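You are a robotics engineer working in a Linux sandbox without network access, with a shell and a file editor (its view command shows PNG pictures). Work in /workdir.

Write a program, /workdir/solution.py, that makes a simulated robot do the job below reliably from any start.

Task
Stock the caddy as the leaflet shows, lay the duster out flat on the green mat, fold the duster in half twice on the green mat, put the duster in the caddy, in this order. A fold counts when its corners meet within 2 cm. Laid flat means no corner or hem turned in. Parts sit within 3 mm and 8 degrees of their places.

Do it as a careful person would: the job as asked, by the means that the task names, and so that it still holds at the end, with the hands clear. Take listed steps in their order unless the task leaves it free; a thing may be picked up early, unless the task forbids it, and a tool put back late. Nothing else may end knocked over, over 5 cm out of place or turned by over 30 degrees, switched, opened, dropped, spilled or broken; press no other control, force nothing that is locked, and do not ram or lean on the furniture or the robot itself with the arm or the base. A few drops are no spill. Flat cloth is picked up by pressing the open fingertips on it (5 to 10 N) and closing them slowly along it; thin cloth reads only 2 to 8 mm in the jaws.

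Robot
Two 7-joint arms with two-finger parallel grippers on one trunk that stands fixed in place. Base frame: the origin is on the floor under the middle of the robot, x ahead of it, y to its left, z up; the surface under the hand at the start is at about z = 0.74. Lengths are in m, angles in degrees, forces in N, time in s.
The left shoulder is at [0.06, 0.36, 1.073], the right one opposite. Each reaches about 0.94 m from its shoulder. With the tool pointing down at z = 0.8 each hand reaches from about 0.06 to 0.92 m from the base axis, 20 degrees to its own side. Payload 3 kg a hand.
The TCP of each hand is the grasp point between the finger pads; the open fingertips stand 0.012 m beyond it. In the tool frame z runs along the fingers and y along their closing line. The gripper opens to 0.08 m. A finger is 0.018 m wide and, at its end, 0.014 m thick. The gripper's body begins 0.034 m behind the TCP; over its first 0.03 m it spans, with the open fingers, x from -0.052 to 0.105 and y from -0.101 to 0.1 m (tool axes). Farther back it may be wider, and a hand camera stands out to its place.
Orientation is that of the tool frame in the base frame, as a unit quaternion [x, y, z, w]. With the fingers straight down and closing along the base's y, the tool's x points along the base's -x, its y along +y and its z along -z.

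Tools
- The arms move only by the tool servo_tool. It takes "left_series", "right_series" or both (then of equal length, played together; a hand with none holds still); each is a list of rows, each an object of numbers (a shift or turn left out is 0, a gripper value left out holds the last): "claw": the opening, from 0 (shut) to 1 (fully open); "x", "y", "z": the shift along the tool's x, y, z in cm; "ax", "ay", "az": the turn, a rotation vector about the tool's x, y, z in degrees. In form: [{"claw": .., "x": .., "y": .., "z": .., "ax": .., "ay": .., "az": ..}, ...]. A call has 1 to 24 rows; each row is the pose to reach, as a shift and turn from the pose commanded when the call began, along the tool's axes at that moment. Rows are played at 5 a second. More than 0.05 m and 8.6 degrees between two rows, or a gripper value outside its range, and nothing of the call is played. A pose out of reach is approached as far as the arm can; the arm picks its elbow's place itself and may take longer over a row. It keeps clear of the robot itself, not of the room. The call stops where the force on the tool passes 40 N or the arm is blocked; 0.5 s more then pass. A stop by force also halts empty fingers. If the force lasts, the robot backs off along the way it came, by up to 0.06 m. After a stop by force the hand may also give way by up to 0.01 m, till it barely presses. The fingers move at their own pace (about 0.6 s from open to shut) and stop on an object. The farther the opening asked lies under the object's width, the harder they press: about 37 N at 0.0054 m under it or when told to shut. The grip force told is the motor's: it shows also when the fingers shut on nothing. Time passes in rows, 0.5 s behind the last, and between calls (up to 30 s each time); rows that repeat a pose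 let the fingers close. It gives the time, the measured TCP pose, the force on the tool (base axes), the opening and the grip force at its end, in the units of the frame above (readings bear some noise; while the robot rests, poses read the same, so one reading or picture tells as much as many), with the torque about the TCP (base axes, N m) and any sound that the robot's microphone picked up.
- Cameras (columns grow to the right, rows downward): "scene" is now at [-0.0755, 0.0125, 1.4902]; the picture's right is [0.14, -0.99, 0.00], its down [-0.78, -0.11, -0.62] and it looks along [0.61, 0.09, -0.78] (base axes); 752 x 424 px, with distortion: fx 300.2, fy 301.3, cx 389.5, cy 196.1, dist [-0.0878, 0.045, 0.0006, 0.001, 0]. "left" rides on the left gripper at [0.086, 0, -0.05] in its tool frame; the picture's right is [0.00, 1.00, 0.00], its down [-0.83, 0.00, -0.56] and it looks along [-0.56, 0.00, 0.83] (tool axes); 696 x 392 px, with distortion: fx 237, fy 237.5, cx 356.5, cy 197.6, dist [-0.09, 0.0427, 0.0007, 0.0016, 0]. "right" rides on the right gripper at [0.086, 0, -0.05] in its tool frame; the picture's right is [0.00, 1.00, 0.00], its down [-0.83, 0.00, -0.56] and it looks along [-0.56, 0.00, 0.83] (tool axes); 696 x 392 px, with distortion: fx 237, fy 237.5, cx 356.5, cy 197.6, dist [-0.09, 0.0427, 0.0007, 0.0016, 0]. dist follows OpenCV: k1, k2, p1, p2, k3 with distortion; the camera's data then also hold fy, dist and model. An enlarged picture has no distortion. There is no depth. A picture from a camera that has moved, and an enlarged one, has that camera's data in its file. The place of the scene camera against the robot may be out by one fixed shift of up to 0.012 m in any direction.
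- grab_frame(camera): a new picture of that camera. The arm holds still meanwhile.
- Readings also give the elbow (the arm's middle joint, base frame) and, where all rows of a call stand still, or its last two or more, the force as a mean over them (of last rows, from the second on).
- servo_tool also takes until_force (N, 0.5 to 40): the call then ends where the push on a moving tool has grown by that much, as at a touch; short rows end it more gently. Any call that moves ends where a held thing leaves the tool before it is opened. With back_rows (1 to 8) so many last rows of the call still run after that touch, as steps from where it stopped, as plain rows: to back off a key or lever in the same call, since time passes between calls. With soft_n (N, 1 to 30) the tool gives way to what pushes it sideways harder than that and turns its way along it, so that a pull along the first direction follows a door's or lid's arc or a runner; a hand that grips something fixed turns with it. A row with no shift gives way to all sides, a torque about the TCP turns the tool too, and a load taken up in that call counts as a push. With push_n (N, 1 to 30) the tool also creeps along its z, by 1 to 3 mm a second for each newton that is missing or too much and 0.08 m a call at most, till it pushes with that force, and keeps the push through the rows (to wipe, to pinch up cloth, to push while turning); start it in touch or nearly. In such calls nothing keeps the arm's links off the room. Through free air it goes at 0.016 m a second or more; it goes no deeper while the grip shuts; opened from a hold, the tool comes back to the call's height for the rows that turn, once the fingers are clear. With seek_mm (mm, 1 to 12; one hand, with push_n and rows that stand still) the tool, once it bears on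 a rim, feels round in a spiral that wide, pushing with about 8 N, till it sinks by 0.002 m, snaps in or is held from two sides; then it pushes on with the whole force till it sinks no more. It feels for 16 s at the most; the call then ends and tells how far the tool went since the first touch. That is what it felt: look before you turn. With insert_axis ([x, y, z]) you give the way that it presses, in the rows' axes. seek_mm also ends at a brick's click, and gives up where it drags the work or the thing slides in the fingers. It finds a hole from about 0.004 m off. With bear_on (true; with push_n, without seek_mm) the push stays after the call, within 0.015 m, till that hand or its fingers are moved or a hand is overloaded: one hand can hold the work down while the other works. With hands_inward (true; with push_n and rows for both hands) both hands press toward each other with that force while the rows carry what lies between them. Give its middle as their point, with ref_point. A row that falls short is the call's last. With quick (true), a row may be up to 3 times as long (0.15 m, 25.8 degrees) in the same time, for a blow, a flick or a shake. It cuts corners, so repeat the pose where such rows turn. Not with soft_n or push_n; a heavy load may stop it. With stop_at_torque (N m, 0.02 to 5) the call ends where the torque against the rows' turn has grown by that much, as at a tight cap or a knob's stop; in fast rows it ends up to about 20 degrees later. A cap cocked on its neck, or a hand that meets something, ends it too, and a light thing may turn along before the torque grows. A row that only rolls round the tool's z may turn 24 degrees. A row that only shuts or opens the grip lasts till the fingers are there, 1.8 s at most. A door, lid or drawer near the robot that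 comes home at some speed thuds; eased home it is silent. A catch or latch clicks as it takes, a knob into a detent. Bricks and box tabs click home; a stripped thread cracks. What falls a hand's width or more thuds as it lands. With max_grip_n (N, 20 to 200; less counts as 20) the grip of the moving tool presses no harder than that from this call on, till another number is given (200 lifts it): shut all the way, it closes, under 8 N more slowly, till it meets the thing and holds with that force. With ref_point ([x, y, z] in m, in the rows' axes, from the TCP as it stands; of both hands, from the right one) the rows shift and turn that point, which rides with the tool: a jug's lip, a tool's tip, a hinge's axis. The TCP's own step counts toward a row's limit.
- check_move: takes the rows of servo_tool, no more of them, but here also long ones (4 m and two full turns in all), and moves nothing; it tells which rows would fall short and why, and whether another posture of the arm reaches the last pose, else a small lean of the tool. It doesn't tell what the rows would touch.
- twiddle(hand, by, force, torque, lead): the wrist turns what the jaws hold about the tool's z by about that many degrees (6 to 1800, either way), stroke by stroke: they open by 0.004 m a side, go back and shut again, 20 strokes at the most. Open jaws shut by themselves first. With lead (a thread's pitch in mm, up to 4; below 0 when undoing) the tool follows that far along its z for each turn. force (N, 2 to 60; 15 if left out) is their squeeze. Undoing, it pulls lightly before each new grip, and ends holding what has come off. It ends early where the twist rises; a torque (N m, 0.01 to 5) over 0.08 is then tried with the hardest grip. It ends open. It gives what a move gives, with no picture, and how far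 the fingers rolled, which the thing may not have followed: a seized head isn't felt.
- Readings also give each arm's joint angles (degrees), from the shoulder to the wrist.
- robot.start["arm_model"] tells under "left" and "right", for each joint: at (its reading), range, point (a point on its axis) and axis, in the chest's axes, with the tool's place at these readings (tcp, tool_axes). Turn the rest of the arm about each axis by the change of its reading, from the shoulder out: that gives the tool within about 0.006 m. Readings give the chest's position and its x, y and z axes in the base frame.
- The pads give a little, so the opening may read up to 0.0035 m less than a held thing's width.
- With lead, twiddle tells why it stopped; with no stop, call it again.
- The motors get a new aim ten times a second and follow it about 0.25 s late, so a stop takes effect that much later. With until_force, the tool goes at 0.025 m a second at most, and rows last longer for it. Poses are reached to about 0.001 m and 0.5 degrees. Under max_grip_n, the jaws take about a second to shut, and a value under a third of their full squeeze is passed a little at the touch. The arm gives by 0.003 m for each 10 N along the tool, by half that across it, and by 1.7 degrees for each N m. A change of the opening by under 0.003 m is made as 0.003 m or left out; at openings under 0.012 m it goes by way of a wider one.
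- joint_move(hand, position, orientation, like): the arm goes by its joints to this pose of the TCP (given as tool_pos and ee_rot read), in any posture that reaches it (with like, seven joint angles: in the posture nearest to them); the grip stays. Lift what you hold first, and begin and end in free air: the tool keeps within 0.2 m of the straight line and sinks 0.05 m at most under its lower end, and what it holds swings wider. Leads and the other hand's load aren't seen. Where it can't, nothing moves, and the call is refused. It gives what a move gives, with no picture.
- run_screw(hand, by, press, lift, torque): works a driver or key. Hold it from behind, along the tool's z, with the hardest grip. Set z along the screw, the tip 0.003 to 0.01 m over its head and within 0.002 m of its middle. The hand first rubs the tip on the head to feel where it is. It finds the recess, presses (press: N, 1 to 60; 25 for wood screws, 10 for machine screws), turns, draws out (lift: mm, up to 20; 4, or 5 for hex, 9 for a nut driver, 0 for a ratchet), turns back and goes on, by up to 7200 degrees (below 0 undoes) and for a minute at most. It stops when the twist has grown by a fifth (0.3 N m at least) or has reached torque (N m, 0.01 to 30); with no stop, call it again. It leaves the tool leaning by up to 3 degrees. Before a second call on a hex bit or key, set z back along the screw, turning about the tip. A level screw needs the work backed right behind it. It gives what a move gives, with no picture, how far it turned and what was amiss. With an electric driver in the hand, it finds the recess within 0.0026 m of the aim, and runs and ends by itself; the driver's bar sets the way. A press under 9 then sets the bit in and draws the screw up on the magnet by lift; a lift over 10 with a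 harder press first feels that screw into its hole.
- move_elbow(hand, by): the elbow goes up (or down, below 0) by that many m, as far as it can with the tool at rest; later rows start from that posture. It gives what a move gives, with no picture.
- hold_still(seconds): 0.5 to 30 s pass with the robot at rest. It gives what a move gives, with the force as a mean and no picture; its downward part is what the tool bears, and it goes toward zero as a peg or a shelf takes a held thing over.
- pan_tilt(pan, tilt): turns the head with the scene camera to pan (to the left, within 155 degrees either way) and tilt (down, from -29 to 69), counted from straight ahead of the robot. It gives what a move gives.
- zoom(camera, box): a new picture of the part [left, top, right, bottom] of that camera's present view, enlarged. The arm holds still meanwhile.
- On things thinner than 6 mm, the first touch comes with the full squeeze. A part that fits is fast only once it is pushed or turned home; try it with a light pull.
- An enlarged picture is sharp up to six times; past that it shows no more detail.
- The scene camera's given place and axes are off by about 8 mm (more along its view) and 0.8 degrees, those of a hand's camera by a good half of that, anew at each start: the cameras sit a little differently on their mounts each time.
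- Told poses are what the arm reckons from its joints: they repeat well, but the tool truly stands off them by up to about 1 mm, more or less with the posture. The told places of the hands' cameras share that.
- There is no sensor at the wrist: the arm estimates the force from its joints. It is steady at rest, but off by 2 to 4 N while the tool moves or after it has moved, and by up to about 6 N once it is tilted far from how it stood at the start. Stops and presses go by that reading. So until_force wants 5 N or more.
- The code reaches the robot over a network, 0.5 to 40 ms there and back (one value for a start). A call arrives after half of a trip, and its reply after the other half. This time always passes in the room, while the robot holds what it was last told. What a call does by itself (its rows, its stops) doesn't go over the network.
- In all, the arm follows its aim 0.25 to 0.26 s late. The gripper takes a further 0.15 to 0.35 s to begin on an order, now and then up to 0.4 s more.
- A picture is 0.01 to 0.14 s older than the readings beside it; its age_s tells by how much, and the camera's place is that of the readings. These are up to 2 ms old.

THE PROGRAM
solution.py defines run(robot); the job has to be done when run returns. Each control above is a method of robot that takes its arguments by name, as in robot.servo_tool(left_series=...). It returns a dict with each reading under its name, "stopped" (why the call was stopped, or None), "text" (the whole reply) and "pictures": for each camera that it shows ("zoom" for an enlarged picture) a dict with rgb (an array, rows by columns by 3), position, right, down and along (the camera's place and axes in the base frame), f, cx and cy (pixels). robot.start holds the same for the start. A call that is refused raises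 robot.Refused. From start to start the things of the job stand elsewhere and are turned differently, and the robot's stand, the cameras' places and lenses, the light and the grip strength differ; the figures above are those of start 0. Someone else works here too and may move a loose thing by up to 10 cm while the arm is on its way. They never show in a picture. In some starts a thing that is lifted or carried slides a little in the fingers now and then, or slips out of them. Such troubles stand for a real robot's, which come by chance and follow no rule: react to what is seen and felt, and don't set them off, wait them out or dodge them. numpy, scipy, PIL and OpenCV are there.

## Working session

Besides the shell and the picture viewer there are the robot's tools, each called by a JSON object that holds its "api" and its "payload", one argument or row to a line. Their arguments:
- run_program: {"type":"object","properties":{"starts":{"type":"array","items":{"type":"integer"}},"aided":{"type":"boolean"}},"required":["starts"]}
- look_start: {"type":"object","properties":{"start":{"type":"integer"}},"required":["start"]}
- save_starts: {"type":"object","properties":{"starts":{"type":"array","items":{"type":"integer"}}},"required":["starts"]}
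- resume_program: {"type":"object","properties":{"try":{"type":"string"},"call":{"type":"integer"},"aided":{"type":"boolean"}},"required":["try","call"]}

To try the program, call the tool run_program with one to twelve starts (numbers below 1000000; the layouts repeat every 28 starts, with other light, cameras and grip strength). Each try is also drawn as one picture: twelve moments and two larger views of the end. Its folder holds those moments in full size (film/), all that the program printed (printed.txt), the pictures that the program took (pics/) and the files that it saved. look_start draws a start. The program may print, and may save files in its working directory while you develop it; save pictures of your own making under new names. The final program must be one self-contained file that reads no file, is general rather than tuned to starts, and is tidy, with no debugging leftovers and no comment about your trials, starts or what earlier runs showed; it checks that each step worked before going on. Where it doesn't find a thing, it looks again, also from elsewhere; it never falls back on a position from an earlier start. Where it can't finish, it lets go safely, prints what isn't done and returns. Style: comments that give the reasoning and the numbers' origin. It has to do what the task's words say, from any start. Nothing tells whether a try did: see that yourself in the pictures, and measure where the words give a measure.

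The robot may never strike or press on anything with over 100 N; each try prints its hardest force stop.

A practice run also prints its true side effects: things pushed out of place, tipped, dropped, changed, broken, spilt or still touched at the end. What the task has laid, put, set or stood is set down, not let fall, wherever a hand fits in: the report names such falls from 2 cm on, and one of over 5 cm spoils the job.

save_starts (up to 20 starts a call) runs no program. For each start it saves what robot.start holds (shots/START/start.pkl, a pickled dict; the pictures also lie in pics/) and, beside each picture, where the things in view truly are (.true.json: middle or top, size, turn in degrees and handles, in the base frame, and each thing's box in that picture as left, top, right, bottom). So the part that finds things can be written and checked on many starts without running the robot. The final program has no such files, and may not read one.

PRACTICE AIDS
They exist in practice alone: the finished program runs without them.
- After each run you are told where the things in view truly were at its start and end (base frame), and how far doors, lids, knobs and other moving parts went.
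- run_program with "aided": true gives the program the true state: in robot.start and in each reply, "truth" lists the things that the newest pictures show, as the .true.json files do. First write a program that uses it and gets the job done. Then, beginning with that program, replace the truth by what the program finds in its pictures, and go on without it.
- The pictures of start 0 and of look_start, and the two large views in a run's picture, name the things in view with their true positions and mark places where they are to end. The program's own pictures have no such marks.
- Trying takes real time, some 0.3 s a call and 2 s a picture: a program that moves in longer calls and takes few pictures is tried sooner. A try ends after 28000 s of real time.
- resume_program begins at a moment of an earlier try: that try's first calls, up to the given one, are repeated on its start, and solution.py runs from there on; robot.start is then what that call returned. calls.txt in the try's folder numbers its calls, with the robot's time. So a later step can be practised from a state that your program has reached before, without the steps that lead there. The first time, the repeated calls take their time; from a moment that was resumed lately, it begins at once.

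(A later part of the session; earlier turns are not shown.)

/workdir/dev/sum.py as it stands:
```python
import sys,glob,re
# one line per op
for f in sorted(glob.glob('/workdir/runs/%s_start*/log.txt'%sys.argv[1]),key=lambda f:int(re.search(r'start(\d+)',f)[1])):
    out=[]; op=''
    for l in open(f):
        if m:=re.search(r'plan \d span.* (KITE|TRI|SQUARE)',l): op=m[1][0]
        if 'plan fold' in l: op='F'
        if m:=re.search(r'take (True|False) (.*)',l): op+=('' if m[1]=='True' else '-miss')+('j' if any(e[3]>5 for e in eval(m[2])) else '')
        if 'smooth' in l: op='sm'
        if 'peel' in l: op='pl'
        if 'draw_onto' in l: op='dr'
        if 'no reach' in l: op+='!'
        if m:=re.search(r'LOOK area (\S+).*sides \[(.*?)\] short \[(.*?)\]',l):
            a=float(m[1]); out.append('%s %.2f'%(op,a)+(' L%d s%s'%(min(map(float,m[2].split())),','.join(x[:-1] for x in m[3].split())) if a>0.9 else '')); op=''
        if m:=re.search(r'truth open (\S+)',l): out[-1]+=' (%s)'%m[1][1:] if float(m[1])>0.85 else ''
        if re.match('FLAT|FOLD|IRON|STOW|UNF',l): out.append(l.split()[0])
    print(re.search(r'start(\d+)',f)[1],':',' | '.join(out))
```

```bash
cd /workdir && python3 dev/sum.py 080 2>&1 | cut -c1-1500 | head -60; cat dev/tiles.py | head -40; cat dev/k0.py | head -70
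```

```text
6 :  0.33 | K-missj 0.37 | K 0.39 | T 0.44 | pl 0.42 | S-missj 0.42 | T 0.48 | pl 0.44 | S 0.79 | S 0.96 L233 s8,5,4,2 (.91) | sm 0.98 L246 s7,4,4,0 (.93) | sm 0.99 L247 s7,4,3,0 (.93)
8 :  0.29 | K 0.33 | Tj 0.43 | pl 0.37 | S 0.90 L215 s9,14,6,10 | sm 0.87 | Sj 1.01 L241 s4,5,0,5 (.95) | sm 1.01 L245 s3,6,1,6 (.96) | sm 1.01 L245 s3,6,1,6 (.96) | FLAT | F 0.53 | FOLD1 | Fj 0.37 | FOLD2 |  0.36 |  0.36 | F 0.35
10 :  0.35 | K 0.41 | T 0.52 | pl 0.45 | S 0.80 | S 0.95 L224 s8,17,8,4 (.9) | sm 0.93 L223 s1,18,4,5 (.88) | S-missj 0.92 L221 s2,21,4,4 (.88) | S 1.02 L250 s1,3,3,17 (.97) | sm 1.02 L250 s1,3,3,4 (.98) | FLAT | F 0.52 | FOLD1 | F 0.26 | FOLD2 |  0.27 |  0.28 | Fj 0.30 |  0.30 |  0.30
12 :  0.29 | Kj 0.56 | T 0.50 | pl 0.45 | S 0.80 | Sj 0.85 | sm! 0.88 | Sj 0.76 | S 1.00 L245 s1,3,8,6 (.97) | sm 1.01 L248 s1,4,7,7 (.97) | dr 1.02 L244 s0,6,6,4 (.97) | FLAT | F 0.54 | FOLD1 | F 0.27 | FOLD2 |  0.27 |  0.27 | F 0.26 |  0.26 |  0.27
13 :  0.28 | K 0.40 | T 0.64 | S-missj 0.63 | S 0.82 | S 0.99 L232 s10,1,11,11 (.92) | sm 1.01 L247 s9,1,18,3 (.96) | Sj 0.80 | S 0.99 L242 s15,2,23,5 (.94) | sm 1.02 L251 s12,2,17,3 (.97) | sm 1.02 L251 s12,2,17,3 (.97)
14 :  0.38 | K 0.61 | T 0.53 | pl 0.46 | S 0.48 | S 1.02 L248 s7,2,3,8 (.97) | dr 1.02 L245 s8,1,4,8 (.97) | FLAT | F 0.52 | FOLD1 | F 0.27 | FOLD2 |  0.27 |  0.27 | Fj 0.29 | ! 0.29 |  0.29
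16 :  0.31 | K 0.58 | T 0.48 | pl 0.48 | S 0.81 | S 1.01 L244 s3,14,4,4 (.97) | sm 1.02 L247 s2,5,4,4 (.97) | dr 1.03 L251 s2,5,0,2 (.98) | FLAT | F 0.53 | FOLD1 | Fj 0.27 | FOLD2 |  0.27 |  0.26 | F 0.27 |  0.27 |  0.27
17 :  0.28 | K 0.48 | T 0.52 | pl 0.45 | S 0.49 | S-missj 0.49 | S 0.50 | K 0.47 | T 0.52 | pl 0.44 | S 0.78 | Sj 0.98 L238 s5,3,4,2 (.93) | sm! 1.01 L243 s4,1,1,2 (.95) | sm! 1.01 L243 s4,1,1,2 (.95) | dr 1.00 L241 s6,2,2,0 (.94)
18 :  0.28 | K 0.44 | T-missj 0.41 | K 0.47 | T-missj 0.48 | T 0.47 | pl 0.39 | S 0.89 | sm 0.89 | Sj 0.96 L243 s1,1,5,8 (.91) | sm 0.97 L243 s1,1,1,6 (.92)
21 :  0.34 | K 0.49 | T-missj 0.50 | Tj 0.41 | pl 0.41 | S 0.89 | sm 0.83 | S 1.01 L247 s11,0,6,3 (.96) | sm 1.02 L248 s5,1,4,2 (.97) | FLAT | F 0.52 | FOLD1 | F 0.27 | FOLD2 |  0.27 |  0.27 | Fj 0.27 |  0.27 |  0.27
22 :  0.28 | Kj 0.29 | K 0.44 | T-missj 0.43 | T 0.48 | pl 0.40 | S-missj 0.40 | pl 0.39 | S-missj 0.37 | S 0.88 | sm 0.97 L235 s7,9,9,7 (.92) | sm 0.98 L239 s6,10,10,7 (.93)
25 :  0.31 | K 0.60 | T 0.52 | pl 0.45 | S 0.41 | T 0.67 | S 0.98 L244 s8,0,5,4 (.94) | sm 0.99 L246 s11,1,7,4 (.95) | sm 0.99 L244 s6,1,6,5 (.96) | S 0.99 L243 s2,2,1,0 (.94) | sm 1.01 L249 s0,2,2,8 (.95) | sm 1.01 L249 s0,2,2,8 (.95) | FLAT | F 0.51 | FOLD1 | Fj 0.27 | FOLD2 |  0.27 |  0.27 | Fj 0.28 |  0.28 |  0.28
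import sys,glob,cv2,numpy as np
run=sys.argv[1]; rows=[]; W=int(sys.argv[2]); 
for n in sys.argv[3:]:
    ims=[cv2.resize(cv2.imread(f),(W,W),interpolation=cv2.INTER_AREA) for f in sorted(glob.glob('/workdir/runs/%s_start%s/t[0-9][0-9].jpg'%(run,n)))]
    if ims: cv2.putText(ims[0],n,(3,W-6),0,.7,(255,255,255),2)
    rows.append(ims)
c=min(max(map(len,rows)),2000//W); rows=[r[i:i+c] for r in rows for i in range(0,max(1,len(r)),c)]
out=np.zeros((W*len(rows),W*c,3),np.uint8)
for i,r in enumerate(rows):
    for j,im in enumerate(r): out[i*W:i*W+W,j*W:j*W+W]=im
cv2.imwrite('/workdir/view/m.png',out)
# cloth-only development: the caddy is not stocked, but the planner treats it as stocked
SHOTS = []
def tile(im, tag):
    s = min(300 / im.shape[1], 300 / im.shape[0]); im = cv2.resize(im, None, fx=s, fy=s, interpolation=cv2.INTER_AREA)
    cv2.putText(im, tag, (3, 14), 0, .45, (0, 0, 0), 3); cv2.putText(im, tag, (3, 14), 0, .45, (0, 255, 255), 1); SHOTS.append(im)
    cv2.imwrite("t%02d.jpg" % len(SHOTS), im); return im
def marks(im, P, col, r=2, text=None):
    for k, p in enumerate(P):
        u = (int((0.25 - (p[1] - CEN[1]) ) * 600), int((0.25 - (p[0] - CEN[0])) * 600)); cv2.circle(im, u, r, col, -1 if r < 4 else 1)
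        if text: cv2.putText(im, str(k), (u[0] + 4, u[1] - 3), 0, .4, col, 1)
CEN = [0.06, 0.0]
_shape_in = shape_in
LAST = {}
def shape_in(view, *a):
    LAST["view"] = view; return _shape_in(view, *a)
_look = Duster.look
def look(self, expected):
    rig = self.rig; rig.tag = "top"; s = _look(self, expected); rig.tag = ""; VIEWS[-1]["held"] = self.held
    CEN[:] = [0.05, 0.0] if s.middle[1] < 0.2 and s.middle[0] < 0.2 else s.middle
    rgb, seen = LAST["view"].colours(level_grid(CEN, 0.25, 0.004, 1 / 600)); im = np.ascontiguousarray((rgb * seen[..., None]).astype(np.uint8)[::-1, ::-1, ::-1])
    t = thing(rig, "duster"); LAST["K"] = corners(rig) if t else None
    if t: marks(im, corners(rig), (255, 0, 0), 2, True)
    log("%6.1f" % rig.last["t"], "call", rig.n, "LOOK area %.3f" % (s.area / SIDE ** 2), "mid", (s.middle * 1000).round(), "sides", (s.lengths * 1000).round(), "short", (s.shortfalls * 1000).round(), "real %.0f" % (time.time() - T0))
    gaps(rig, "        truth")
    LAST["im"] = tile(im, "%d c%d a%.2f o%s" % (len(SHOTS) + 1, rig.n, s.area / SIDE ** 2, t and t["lies_open"])); return s
Duster.look = look
_take = Duster.take
def take(self, grips, hands):
    for g, (h, _, _) in zip(grips, hands): marks(LAST["im"], [g.point], (0, 0, 255) if h == "right" else (0, 255, 0), 5)
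    cv2.imwrite("t%02d.jpg" % len(SHOTS), LAST["im"])
    r = _take(self, grips, hands); rig = self.rig
    log("%6.1f" % rig.last["t"], "call", rig.n, "take", r, [(h, (g.point * 1000).round().tolist(), "slide" if g.edge else "tip", round(rig.opening(h) * 1000, 1)) for g, (h, _, _) in zip(grips, hands)]); return r
Duster.take = take
_pl = Duster.plan_lay
def pl(self, grips, outcome, span):
    t = time.process_time(); r = _pl(self, grips, outcome, span)
    if r[0] < 1e9 or len(grips) == 2: log("        plan", len(grips), "span %.3f->%.3f" % (length(grips[0].point - grips[-1].point), span), "KITE" if outcome is KITE else "TRI" if outcome is TRIANGLE else "SQUARE", "cost %.1f" % r[0], r[1] and (r[1][0], r[1][2].round(3).tolist(), round(float(r[1][3]), 1)), "cpu %.1f" % (time.process_time() - t))
    return r
Duster.plan_lay = pl
_pf = Duster.fold
def pf(self, choices, *a):
    costs = self.rate([[stations(grip, steps) for grip, steps in moves] for moves, _, _ in choices])[0]
    log("        plan fold", [(int(i), choices[i][1][-1].round(1).tolist(), round(float(costs[i]), 1), round(float(choices[i][2]), 1)) for i in np.argsort(costs + [c[2] for c in choices])[:3]]); return _pf(self, choices, *a)
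Duster.fold = pf
_lg = Duster.let_go
def lg(self, strokes, *a):
    log("        let go", "span %.3f" % length(self.rig.pose("left")[0] - self.rig.pose("right")[0]) if len(strokes) == 2 else "", [(h, round(self.rig.opening(h) * 1000, 1), (self.rig.pose(h)[0] * 1000).round().tolist()) for h in strokes]); return _lg(self, strokes, *a)
Duster.let_go = lg
_pinch = Duster.pinch
def pinch(self, hand, grip, low):
    r = _pinch(self, hand, grip, low); rig = self.rig
    log("        pinch", hand, r, "w %.1f z %.1f" % (1000 * rig.opening(hand), 1000 * rig.pose(hand)[0][2]), "F", rig.force(hand).round(), "open %.0f" % (1000 * grip.opening)); return r
Duster.pinch = pinch
def cloth_setup(robot):
    rig = Rig(robot); find_table(rig)
    hand = min(HANDS, key=lambda h: length(rig.arms[h].shoulder[:2] - [0.05, 0.33])); rig.park(other(hand))
    views = calibrate(rig, hand, True); log("fine", rig.origin, heading(rig.axes[:, 0]), rig.mounts[hand])
    s = Stocking(rig, hand); s.seated = list(PARTS); s.set_caddy(caddy_in(views) or Caddy([0.01, 0.306], 0)); v = look_from(rig, [hand], [0.15, 0.3, 0], 0.42); lf = leaflet_in(views + [v]); log("leaflet", lf and lf.centre); rig.solids["leaflet"] = lf or rig.solids["leaflet"]
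    rig.solids["unseen"] = block([0.15, 0.47], [0.2, 0.56], 0.1)
    rig.park(hand); calibrate(rig, other(hand), False); log("second", rig.mounts[other(hand)])
    pickle.dump(dict(origin=rig.origin, axes=rig.axes, mounts=rig.mounts, greys=rig.greys, caddy=(s.caddy.middle, s.caddy.turn), leaflet=vars(rig.solids['leaflet']), hand=hand, start={k: v for k, v in robot.start.items() if k != "pictures"}), open("setup.pkl", "wb"))
    return rig, s
def cloth_resume(robot, run):
    d = pickle.load(open("/workdir/runs/%s/setup.pkl" % run, "rb")); r = robot.hold_still(seconds=0.5)
    class Wrap:
        def __getattr__(s, n): return getattr(robot, n)
    w = Wrap(); w.start = dict(r, arm_model=d["start"]["arm_model"]); rig = Rig(w); rig.n = 1
    rig.set_frame(d["origin"], d["axes"]); rig.mounts, rig.greys = d["mounts"], d["greys"]; keep_out(rig)
    s = Stocking(rig, d["hand"]); s.seated = list(PARTS); s.set_caddy(Caddy(*d["caddy"])); rig.solids["unseen"] = block([0.15, 0.47], [0.2, 0.56], 0.1)
    rig.solids["leaflet"] = Solid(**d["leaflet"]); pickle.dump(d, open("setup.pkl", "wb"))
```

```bash
cd /workdir && python3 dev/tiles.py 080 200 6 13 18 22 && python3 -c "
import cv2; im=cv2.imread('view/m.png'); print(im.shape)"; grep -n "^ *[0-9.]* call.*LOOK\|take" runs/080_start22/log.txt | cut -c1-150
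```

```text
(1600, 2000, 3)
94: 301.7 call 196 LOOK area 0.278 mid [319. -54.] sides [211. 145. 154.  79.] short [13. 49.  8.  4.] real 533
99: 333.3 call 205 take True [('left', [242.0, -95.0], 'slide', 6.4)]
102: 340.7 call 212 LOOK area 0.286 mid [320. -55.] sides [197. 137. 157.  91.] short [12. 40.  8.  6.] real 598
108: 357.8 call 218 take True [('left', [231.0, -42.0], 'slide', 1.8)]
110: 379.5 call 228 LOOK area 0.437 mid [20. 33.] sides [287. 340. 162. 131.] short [ 2. 47.  9. 55.] real 678
116: 413.8 call 242 take False [('right', [-97.0, -98.0], 'slide', 40.0), ('left', [99.0, 133.0], 'tip', 40.5)]
117: 425.5 call 248 LOOK area 0.435 mid [21. 30.] sides [420. 344. 161.   0.] short [54. 55.  9. 54.] real 737
123: 460.7 call 260 take True [('right', [-86.0, -98.0], 'slide', 1.3), ('left', [96.0, 125.0], 'tip', 2.2)]
125: 495.9 call 273 LOOK area 0.481 mid [43. 10.] sides [214. 358. 155. 202.] short [  3.  13.   4. 112.] real 885
128: 508.6 call 280 LOOK area 0.396 mid [54. 19.] sides [143. 354. 145. 159.] short [ 7. 16.  2. 37.] real 901
134: 531.3 call 286 take False [('left', [4.0, -16.0], 'slide', 31.2), ('right', [175.0, -72.0], 'slide', 31.5)]
137: 544.0 call 293 LOOK area 0.399 mid [53. 17.] sides [143. 355. 146. 159.] short [ 8. 16.  2. 36.] real 939
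140: 567.8 call 303 LOOK area 0.393 mid [71. 33.] sides [115. 215. 230. 318.] short [10.  5.  5. 71.] real 970
148: 607.0 call 318 take False [('left', [34.0, 10.0], 'slide', 39.6), ('right', [174.0, -76.0], 'slide', 40.0)]
149: 617.6 call 323 LOOK area 0.374 mid [72. 33.] sides [ 92. 328. 132. 310.] short [31. 28. 77. 19.] real 1061
156: 679.7 call 342 take True [('right', [150.0, -85.0], 'slide', 2.2), ('left', [97.0, 86.0], 'slide', 1.8)]
159: 716.8 call 356 LOOK area 0.876 mid [-20.  -0.] sides [218. 247. 259. 226.] short [ 0. 14. 12.  7.] real 1230
162: 838.9 call 400 LOOK area 0.970 mid [ 13. -32.] sides [235. 246. 257. 259.] short [7. 9. 9. 7.] real 1369
165: 899.0 call 427 LOOK area 0.977 mid [ 13. -29.] sides [239. 246. 257. 258.] short [ 6. 10. 10.  7.] real 1458
```

View /workdir/view/m.png

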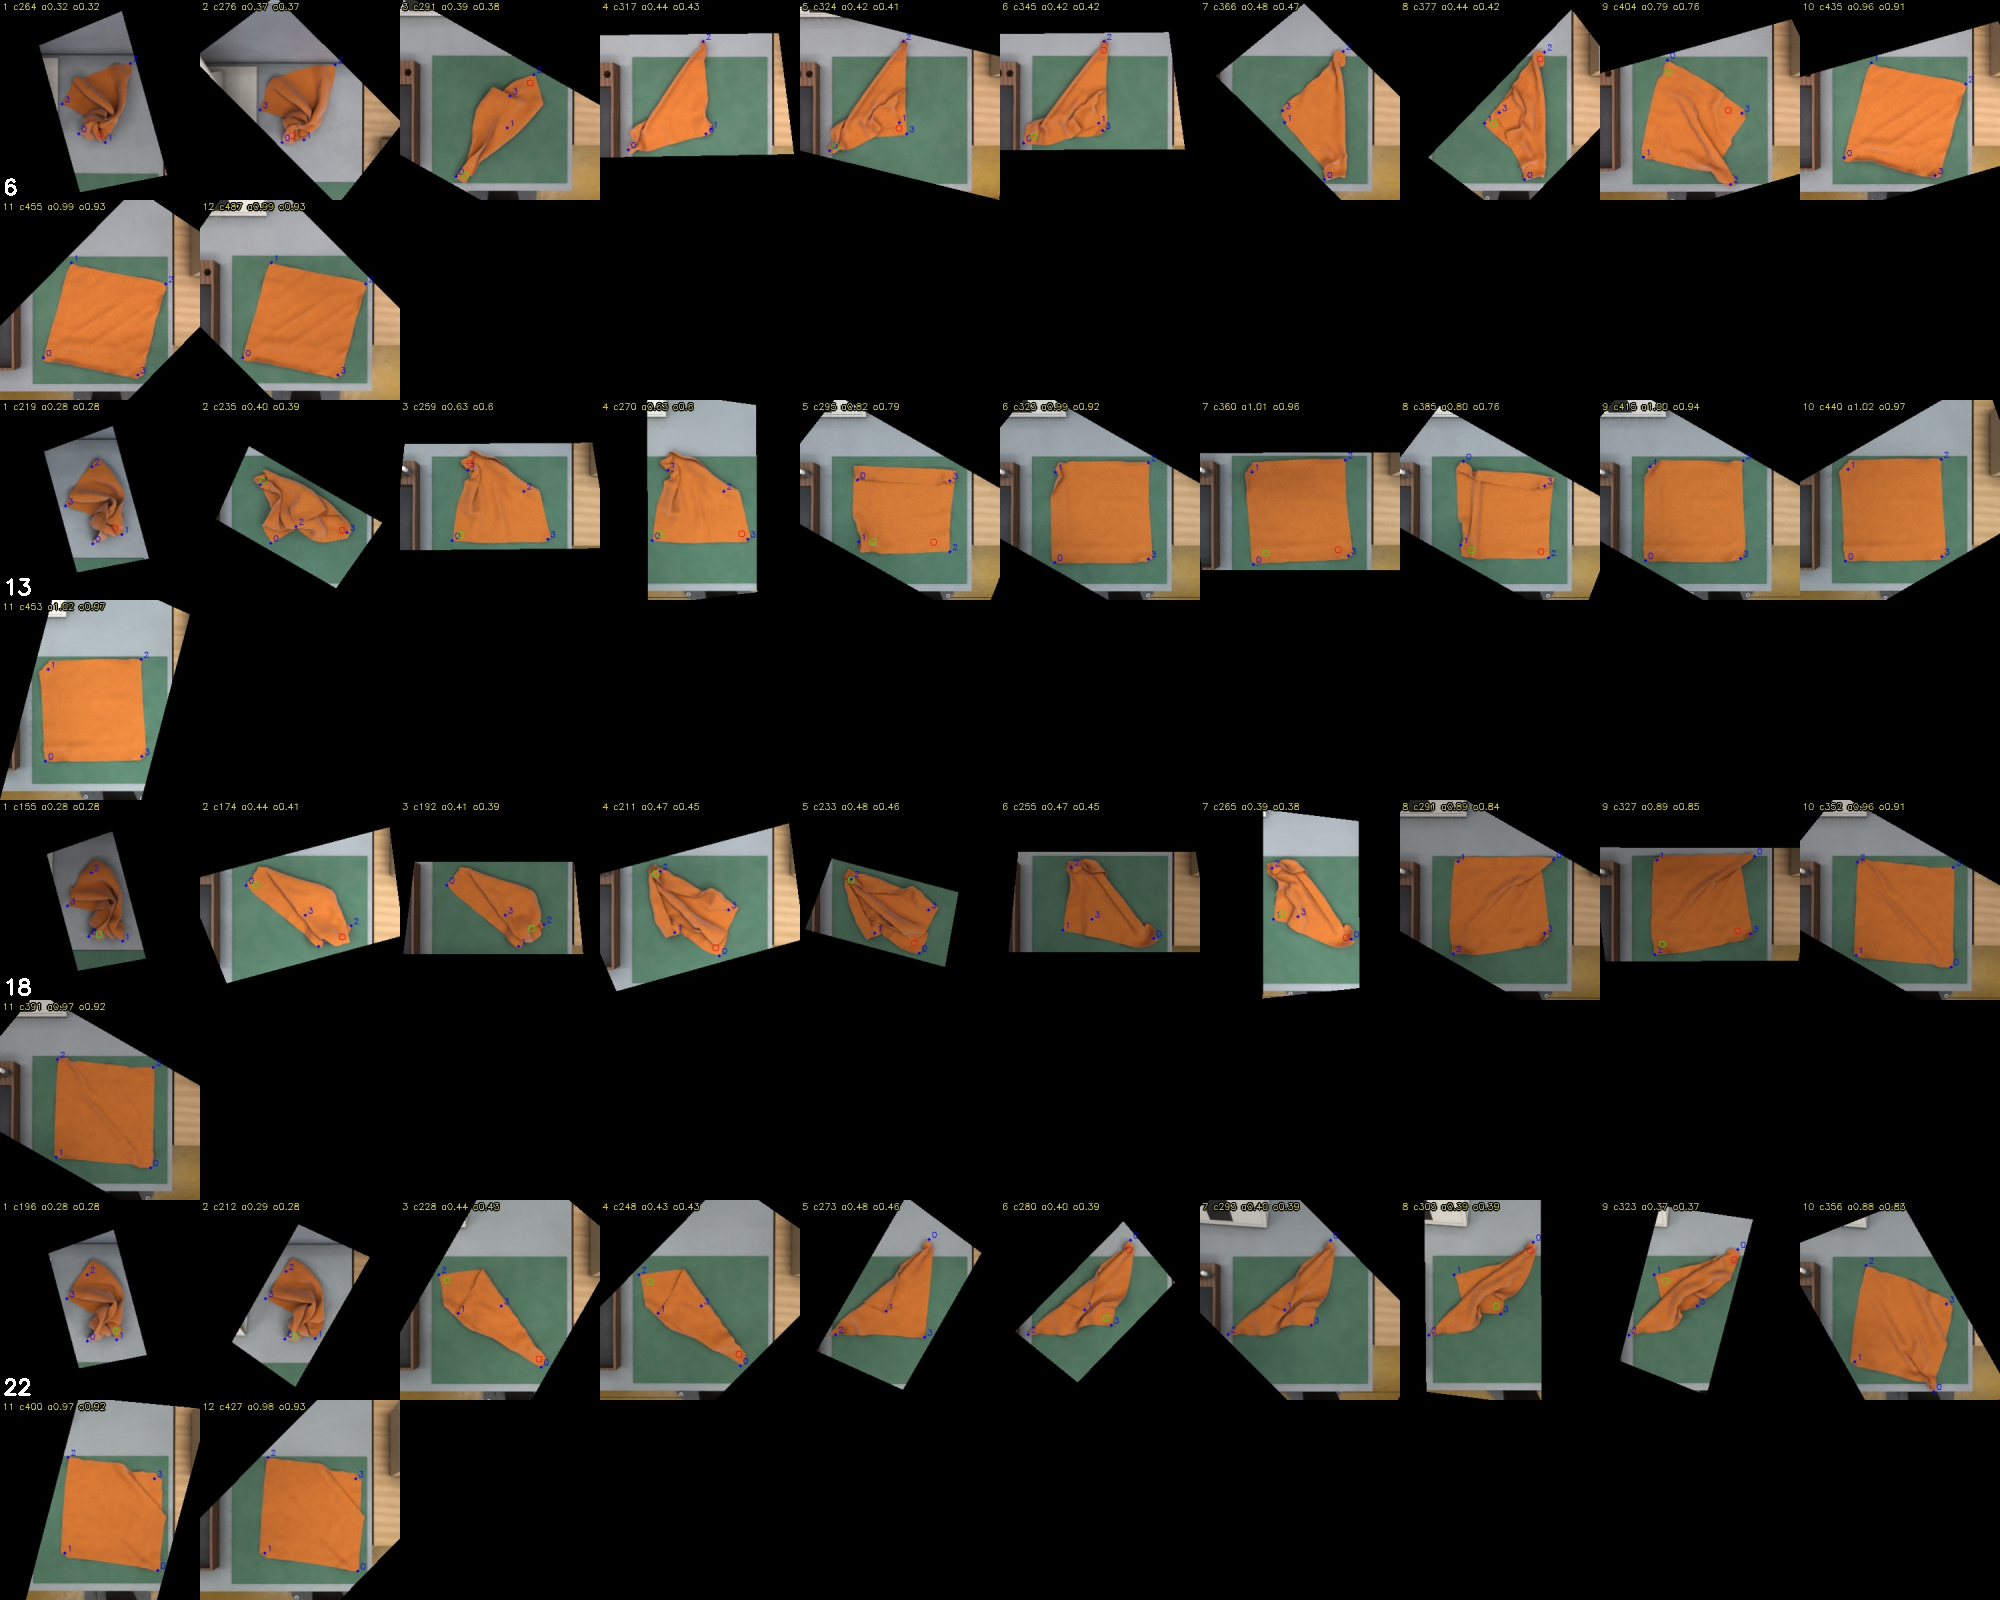

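```bash
cd /workdir && sed -n '200,275p' runs/080_start22/calls.txt | cut -c1-110; grep -h "cpu" runs/080_start22/log.txt | cut -c1-120 | head -30; nproc
```

```text
200 318.4 s servo_tool
201 319.8 s servo_tool
202 320.9 s servo_tool
203 322.2 s servo_tool
204 332.2 s servo_tool
205 333.3 s servo_tool
206 334.6 s servo_tool
207 336.3 s servo_tool
208 337.4 s servo_tool
209 338.5 s servo_tool
210 340.7 s servo_tool
211 340.7 s grab_frame
212 340.8 s zoom
213 348.1 s servo_tool
214 349.4 s servo_tool
215 350.6 s servo_tool
216 351.9 s servo_tool
217 356.7 s servo_tool
218 357.8 s servo_tool
219 363.1 s servo_tool
220 364.0 s servo_tool
221 369.3 s servo_tool
222 370.8 s servo_tool
223 372.5 s servo_tool
224 374.2 s servo_tool
225 375.8 s servo_tool
226 379.5 s servo_tool
227 379.5 s grab_frame
228 379.6 s zoom
229 389.0 s servo_tool
230 390.5 s servo_tool
231 392.1 s joint_move
232 397.4 s servo_tool
233 398.3 s servo_tool
234 399.6 s joint_move
235 400.9 s servo_tool
236 402.0 s servo_tool
237 403.3 s servo_tool
238 408.4 s servo_tool
239 409.5 s servo_tool
240 411.2 s servo_tool
241 412.3 s servo_tool
242 413.8 s servo_tool
243 419.2 s servo_tool
244 420.9 s servo_tool
245 423.2 s joint_move
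246 425.5 s servo_tool
247 425.5 s grab_frame
248 425.5 s zoom
249 433.4 s servo_tool
250 434.6 s servo_tool
251 436.8 s joint_move
252 439.3 s servo_tool
253 440.6 s servo_tool
254 441.7 s servo_tool
255 443.0 s servo_tool
256 452.7 s servo_tool
257 453.8 s servo_tool
258 455.1 s servo_tool
259 459.6 s servo_tool
260 460.7 s servo_tool
261 466.0 s servo_tool
262 468.5 s servo_tool
263 470.6 s servo_tool
264 475.7 s servo_tool
265 477.6 s servo_tool
266 478.9 s servo_tool
267 480.4 s servo_tool
268 485.9 s servo_tool
269 490.7 s servo_tool
270 493.6 s joint_move
271 495.9 s servo_tool
272 495.9 s grab_frame
273 495.9 s zoom
274 499.9 s servo_tool
275 501.4 s servo_tool
        plan 1 span 0.000->0.000 KITE cost 0.0 (225, [0.0, 0.0], 0.1) cpu 2.3
        plan 1 span 0.000->0.000 KITE cost 0.0 (225, [0.0, 0.0], 0.1) cpu 0.9
        plan 1 span 0.000->0.000 KITE cost 0.0 (225, [0.0, 0.0], 0.1) cpu 1.0
        plan 2 span 0.302->0.323 TRI cost 6.3 (285, [0.0, -0.02], 0.2) cpu 3.8
        plan 2 span 0.287->0.323 TRI cost 5.3 (45, [0.02, -0.04], 1.9) cpu 2.2
        plan 2 span 0.180->0.323 SQUARE cost 6.4 (12, [0.0, -0.009], 3.8) cpu 5.4
        plan 2 span 0.182->0.323 SQUARE cost 4.2 (168, [0.0, -0.009], 4.0) cpu 3.2
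        plan 2 span 0.164->0.323 SQUARE cost 6.3 (12, [0.0, -0.009], 3.8) cpu 2.9
        plan 2 span 0.171->0.323 SQUARE cost 2.8 (168, [0.0, -0.009], 4.0) cpu 3.4
        plan 2 span 0.179->0.323 SQUARE cost 0.9 (168, [0.0, -0.009], 4.0) cpu 3.5
2
```

```bash
cd /workdir && cat dev/zv.py; cat dev/fv.py; for s in 8 10 14; do echo == $s; sed -n '/^FLAT/,$p' runs/080_start$s/log.txt | grep -v "truth\|RESULT   " | cut -c1-210; done
```

```text
exec(open('/workdir/dev/offline.py').read())
# enlarged top views (with true corners) of the LOOKs of some runs: zv.py size first:last run...
W=int(sys.argv[1]); sl=slice(*[int(x) if x else None for x in sys.argv[2].split(':')]); ims=[]; rows=[]
for run in sys.argv[3:]:
    V=[d for d in load(run) if 'held' in d][sl]; row=[]
    for d in V:
        t=[t for t in d['truth'] or [] if t['name']=='duster']; v=mkview(d)
        K=(np.array(t[0]['own_corners'])-d['origin'])@d['axes']; c=(np.array(t[0].get('middle') or t[0].get('center') or t[0].get('centre'))-d['origin'])@d['axes']; h=0.17 if t[0]['lies_open']>0.33 else 0.11
        im=bgr(v.colours(level_grid(c[:2],h,0.006,2*h/W))[0][::-1,::-1])[:W,:W].copy()
        for i,k in enumerate(K): 
            u=(int((h-(k[1]-c[1]))/(2*h)*W),int((h-(k[0]-c[0]))/(2*h)*W)); cv2.circle(im,u,2,(255,0,0),-1); cv2.putText(im,str(i),(u[0]+3,u[1]-3),0,.35,(255,0,0),1)
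        g=sorted(int(1000*length(K[i]-K[j])) for i in range(4) for j in range(i))
        row.append(label(im,'%s %.2f %s'%(run[9:],t[0]['lies_open'],g[:2] if t[0]['lies_open']>0.33 else g[-1])))
    rows.append(row)
n=max(map(len,rows)); per=max(1,1700//(W*n))
sheet([r[i] if i<len(r) else np.zeros((W,W,3),np.uint8) for r in rows for i in range(n)],n*per)
exec(open('/workdir/dev/offline.py').read())
# views from FLAT on: fv.py size count run...
import re
W=int(sys.argv[1]); N=int(sys.argv[2]); ims=[]
for run in sys.argv[3:]:
    L=open('/workdir/runs/%s/log.txt'%run).read(); k=L[:L.index('\nFLAT')].count('LOOK area')-1
    V=[d for d in load(run) if 'held' in d][k:k+N]
    for d in V+[None]*(N-len(V)):
        if d is None: ims.append(np.zeros((W,W,3),np.uint8)); continue
        t=[t for t in d['truth'] or [] if t['name']=='duster']; v=mkview(d)
        K=(np.array(t[0]['own_corners'])-d['origin'])@d['axes']; c=(np.array(t[0].get('middle') or t[0].get('center') or t[0].get('centre'))-d['origin'])@d['axes']; h=0.17 if t[0]['lies_open']>0.33 else 0.1
        im=bgr(v.colours(level_grid(c[:2],h,0.006,2*h/W))[0][::-1,::-1])[:W,:W].copy()
        for i,k in enumerate(K):
            u=(int((h-(k[1]-c[1]))/(2*h)*W),int((h-(k[0]-c[0]))/(2*h)*W)); cv2.circle(im,u,2,(255,0,0),-1); cv2.putText(im,'%d:%d'%(i,1000*k[2]),(u[0]+3,u[1]-3-9*(i%2)),0,.35,(255,0,0),1)
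        ims.append(label(im,run[9:]))
sheet(ims,N)
== 8
FLAT 465
        plan fold [(6, [1.0, -0.2], 0.1, -3.7), (4, [1.0, -0.2], 1.5, -4.0), (5, [1.0, -0.2], 0.1, -2.4)]
        pinch right True w 1.9 z 15.4 F [1. 1. 4.] open 44
        pinch left True w 1.9 z 15.5 F [ 1. -2.  1.] open 44
 897.5 call 481 take True [('right', [-16.0, -99.0], 'tip', 1.9), ('left', [20.0, 101.0], 'tip', 1.9)]
        let go span 0.203 [('right', 1.9, [40.0, -109.0, 49.0]), ('left', 1.9, [76.0, 91.0, 49.0])]
 925.6 call 494 LOOK area 0.527 mid [19. -3.] sides [128. 253. 128. 266.] short [8. 1. 1. 6.] real 1580
FOLD1 494 [ 0.9842 -0.1773]
RESULT NOT NEAT (0.25,) area 0.527 [128. 253. 128. 266.]
        plan fold [(0, [0.1, 1.0], 0.1, -4.9), (1, [0.1, 1.0], 0.1, -1.2), (4, [-0.1, -1.0], 0.9, 2.3)]
        pinch left True w 6.8 z 15.5 F [-0. -1.  1.] open 36
 939.2 call 500 take True [('left', [13.0, 101.0], 'slide', 6.8)]
        let go  [('left', 7.2, [-15.0, -97.0, 50.0])]
 950.6 call 507 LOOK area 0.368 mid [  9. -39.] sides [148. 143. 136. 223.] short [ 7. 21.  5.  3.] real 1653
FOLD2 507 [0.1493 0.9888]
RESULT fold2 gap 195 (195) (0,0,z3) (0,17,z14) (10,8,z15) (-31,193,z4) area 0.368 [148, 143, 136, 223] [7, 21, 5, 3]
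 961.7 call 514 LOOK area 0.363 mid [  9. -40.] sides [148. 136. 140. 221.] short [ 7. 21.  9.  3.] real 1671
 974.0 call 522 LOOK area 0.364 mid [ 10. -40.] sides [148. 137. 139. 221.] short [ 8. 20.  8.  2.] real 1695
RESULT NOT NEAT (0.125,) area 0.364 [148. 137. 139. 221.]
        put_away
RESULT NOT NEAT (0.125, 0.004) area 0.364 [148. 137. 139. 221.]
        plan fold [(1, [-0.6, 0.8], 0.8, -2.0), (0, [-1.0, 0.3], 0.8, 1.0)]
        pinch left True w 1.9 z 15.9 F [ 1. -2. -0.] open 42
 995.6 call 530 take True [('left', [-2.0, 23.0], 'slide', 1.9)]
        let go  [('left', 1.9, [-30.0, 352.0, 28.0])]
1010.7 call 538 LOOK area 0.351 mid [ -4. 284.] sides [139. 160. 126. 182.] short [ 3. 14.  7.  5.] real 1810
RESULT stow gap 142 (140) (0,0,z29) (9,4,z27) (12,-11,z32) (31,127,z8) area 0.351 [139, 160, 126, 182] [3, 14, 7, 5]
RESULT NOT NEAT (0.125, 0.004) area 0.351 [139. 160. 126. 182.]
        plan fold [(0, [-0.9, -0.3], 20.7, -0.5), (1, [-0.7, 0.7], 2021.4, -1.6)]
real 1825
== 10
FLAT 360
        plan fold [(6, [1.0, -0.2], 0.1, -3.5), (5, [1.0, -0.2], 0.1, -2.3), (7, [1.0, -0.2], 0.1, -1.9)]
        pinch right True w 1.9 z 15.6 F [-1. -0.  5.] open 44
   call 372 servo_tool | stopped in row 3 (left hand): the force on the tool passed its limit at 40 N (the readings are from after the stop); the commanded pose is now the mea [('left', [14.0, 116.0, 15.0], [-2
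        pinch left True w 1.9 z 15.4 F [-2.  1. 11.] open 44
 814.0 call 372 take True [('right', [-21.0, -87.0], 'tip', 1.5), ('left', [14.0, 116.0], 'tip', 1.9)]
        let go span 0.207 [('right', 1.5, [35.0, -98.0, 49.0]), ('left', 1.9, [71.0, 106.0, 49.0])]
 841.8 call 385 LOOK area 0.523 mid [13. 10.] sides [126. 256. 128. 258.] short [4. 1. 1. 7.] real 1415
FOLD1 385 [ 0.9855 -0.1697]
        plan fold [(0, [0.2, 1.0], 0.1, -5.0), (1, [0.2, 1.0], 0.1, -1.2), (4, [-0.2, -1.0], 0.9, 2.6)]
        pinch left True w 4.9 z 15.7 F [ 1. -1.  3.] open 36
 861.8 call 391 take True [('left', [9.0, 112.0], 'slide', 4.9)]
        let go  [('left', 2.7, [-23.0, -82.0, 47.0])]
 874.2 call 398 LOOK area 0.262 mid [  5. -55.] sides [131. 137. 130. 119.] short [ 2. 11.  1.  3.] real 1501
FOLD2 398 [0.1668 0.986 ]
RESULT fold2 gap 29 (20) (0,0,z3) (-14,-13,z3) (3,-17,z3) (-9,-12,z27) area 0.262 [131, 137, 130, 119] [2, 11, 1, 3]
 886.9 call 405 LOOK area 0.274 mid [  1. -63.] sides [128. 131. 131. 134.] short [5. 3. 1. 3.] real 1524
 900.1 call 413 LOOK area 0.276 mid [  3. -61.] sides [128. 132. 131. 135.] short [6. 4. 1. 3.] real 1553
        put_away
        plan fold [(1, [-0.0, 1.0], 2.5, -2.0), (0, [-1.0, -0.0], 2.5, 0.9)]
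        pinch left True w 9.5 z 16.7 F [1. 1. 4.] open 36
 919.7 call 422 take True [('left', [8.0, -24.0], 'slide', 9.5)]
        let go  [('left', 8.0, [-30.0, 361.0, 29.0])]
 934.4 call 430 LOOK area 0.300 mid [-28. 305.] sides [131. 142. 132. 148.] short [10.  8.  2.  6.] real 1653
RESULT stow gap 32 (32) (0,0,z6) (0,-7,z7) (11,-30,z7) (-2,-13,z21) area 0.300 [131, 142, 132, 148] [10, 8, 2, 6]
 970.2 call 442 LOOK area 0.300 mid [-28. 309.] sides [132. 142. 131. 147.] short [11.  8.  1.  5.] real 1704
 993.3 call 452 LOOK area 0.300 mid [-27. 305.] sides [134. 141. 130. 148.] short [13.  8.  1.  4.] real 1742
RESULT NOT NEAT (0.125, 0.01) area 0.300 [134. 141. 130. 148.]
real 1753
== 14
FLAT 339
        plan fold [(5, [1.0, -0.2], 0.5, -3.6), (4, [1.0, -0.2], 0.2, -2.4), (6, [1.0, -0.2], 0.2, -2.0)]
        pinch right True w 1.8 z 15.2 F [-0.  1.  3.] open 44
        pinch left True w 1.9 z 15.7 F [ 2. -2.  6.] open 44
 667.1 call 355 take True [('right', [-11.0, -79.0], 'tip', 1.8), ('left', [22.0, 129.0], 'tip', 1.9)]
        let go span 0.214 [('right', 1.8, [46.0, -89.0, 50.0]), ('left', 1.9, [78.0, 122.0, 49.0])]
 692.3 call 366 LOOK area 0.523 mid [27. 17.] sides [130. 261. 127. 252.] short [3. 3. 0. 6.] real 1213
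FOLD1 366 [ 0.988  -0.1547]
        plan fold [(0, [0.1, 1.0], 0.3, -5.3), (1, [0.1, 1.0], 0.3, -1.5), (4, [-0.1, -1.0], 0.7, 2.7)]
   call 371 servo_tool | stopped in row 10 (left hand): the held thing left the tool; the commanded pose is now the measured one [('left', [22.0, 120.0, 16.0], [1.0, 0.0, 2.0])]
        pinch left True w 2.4 z 15.9 F [ 0. -1. -0.] open 36
 706.0 call 372 take True [('left', [21.0, 120.0], 'slide', 2.4)]
        let go  [('left', 2.4, [-8.0, -75.0, 50.0])]
 717.7 call 379 LOOK area 0.271 mid [ 15. -45.] sides [131. 135. 131. 127.] short [2. 7. 1. 3.] real 1266
FOLD2 379 [0.1472 0.9891]
RESULT fold2 gap 19 (12) (0,0,z3) (0,5,z3) (-6,-4,z7) (-3,-2,z20) area 0.271 [131, 135, 131, 127] [2, 7, 1, 3]
 730.0 call 386 LOOK area 0.273 mid [ 14. -48.] sides [131. 134. 130. 128.] short [1. 7. 1. 3.] real 1286
 742.2 call 394 LOOK area 0.273 mid [ 15. -48.] sides [131. 134. 130. 128.] short [1. 7. 1. 3.] real 1308
        put_away
        plan fold [(1, [-0.0, 1.0], 4.4, -2.0), (0, [-1.0, -0.0], 4.4, 0.9)]
        pinch left True w 7.2 z 16.3 F [ 1. -1.  4.] open 32
 764.0 call 402 take True [('left', [20.0, -7.0], 'slide', 7.2)]
        let go  [('left', 5.4, [-29.0, 363.0, 29.0])]
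 779.4 call 410 LOOK area 0.286 mid [-32. 312.] sides [145. 129. 129. 136.] short [16.  3.  2.  2.] real 1404
RESULT stow gap 41 (41) (0,0,z7) (1,15,z7) (11,-24,z10) (13,-20,z14) area 0.286 [145, 129, 129, 136] [16, 3, 2, 2]
        no reach
 781.6 call 413 LOOK area 0.288 mid [-32. 314.] sides [147. 130. 128. 137.] short [17.  3.  1.  0.] real 1409
 793.2 call 421 LOOK area 0.288 mid [-32. 314.] sides [145. 129. 129. 137.] short [15.  2.  2.  1.] real 1434
real 1439
```

```bash
cd /workdir && python3 dev/fv.py 280 7 080_start8 080_start10 080_start12 080_start14 080_start16 080_start25
```

```text
(no output)
```

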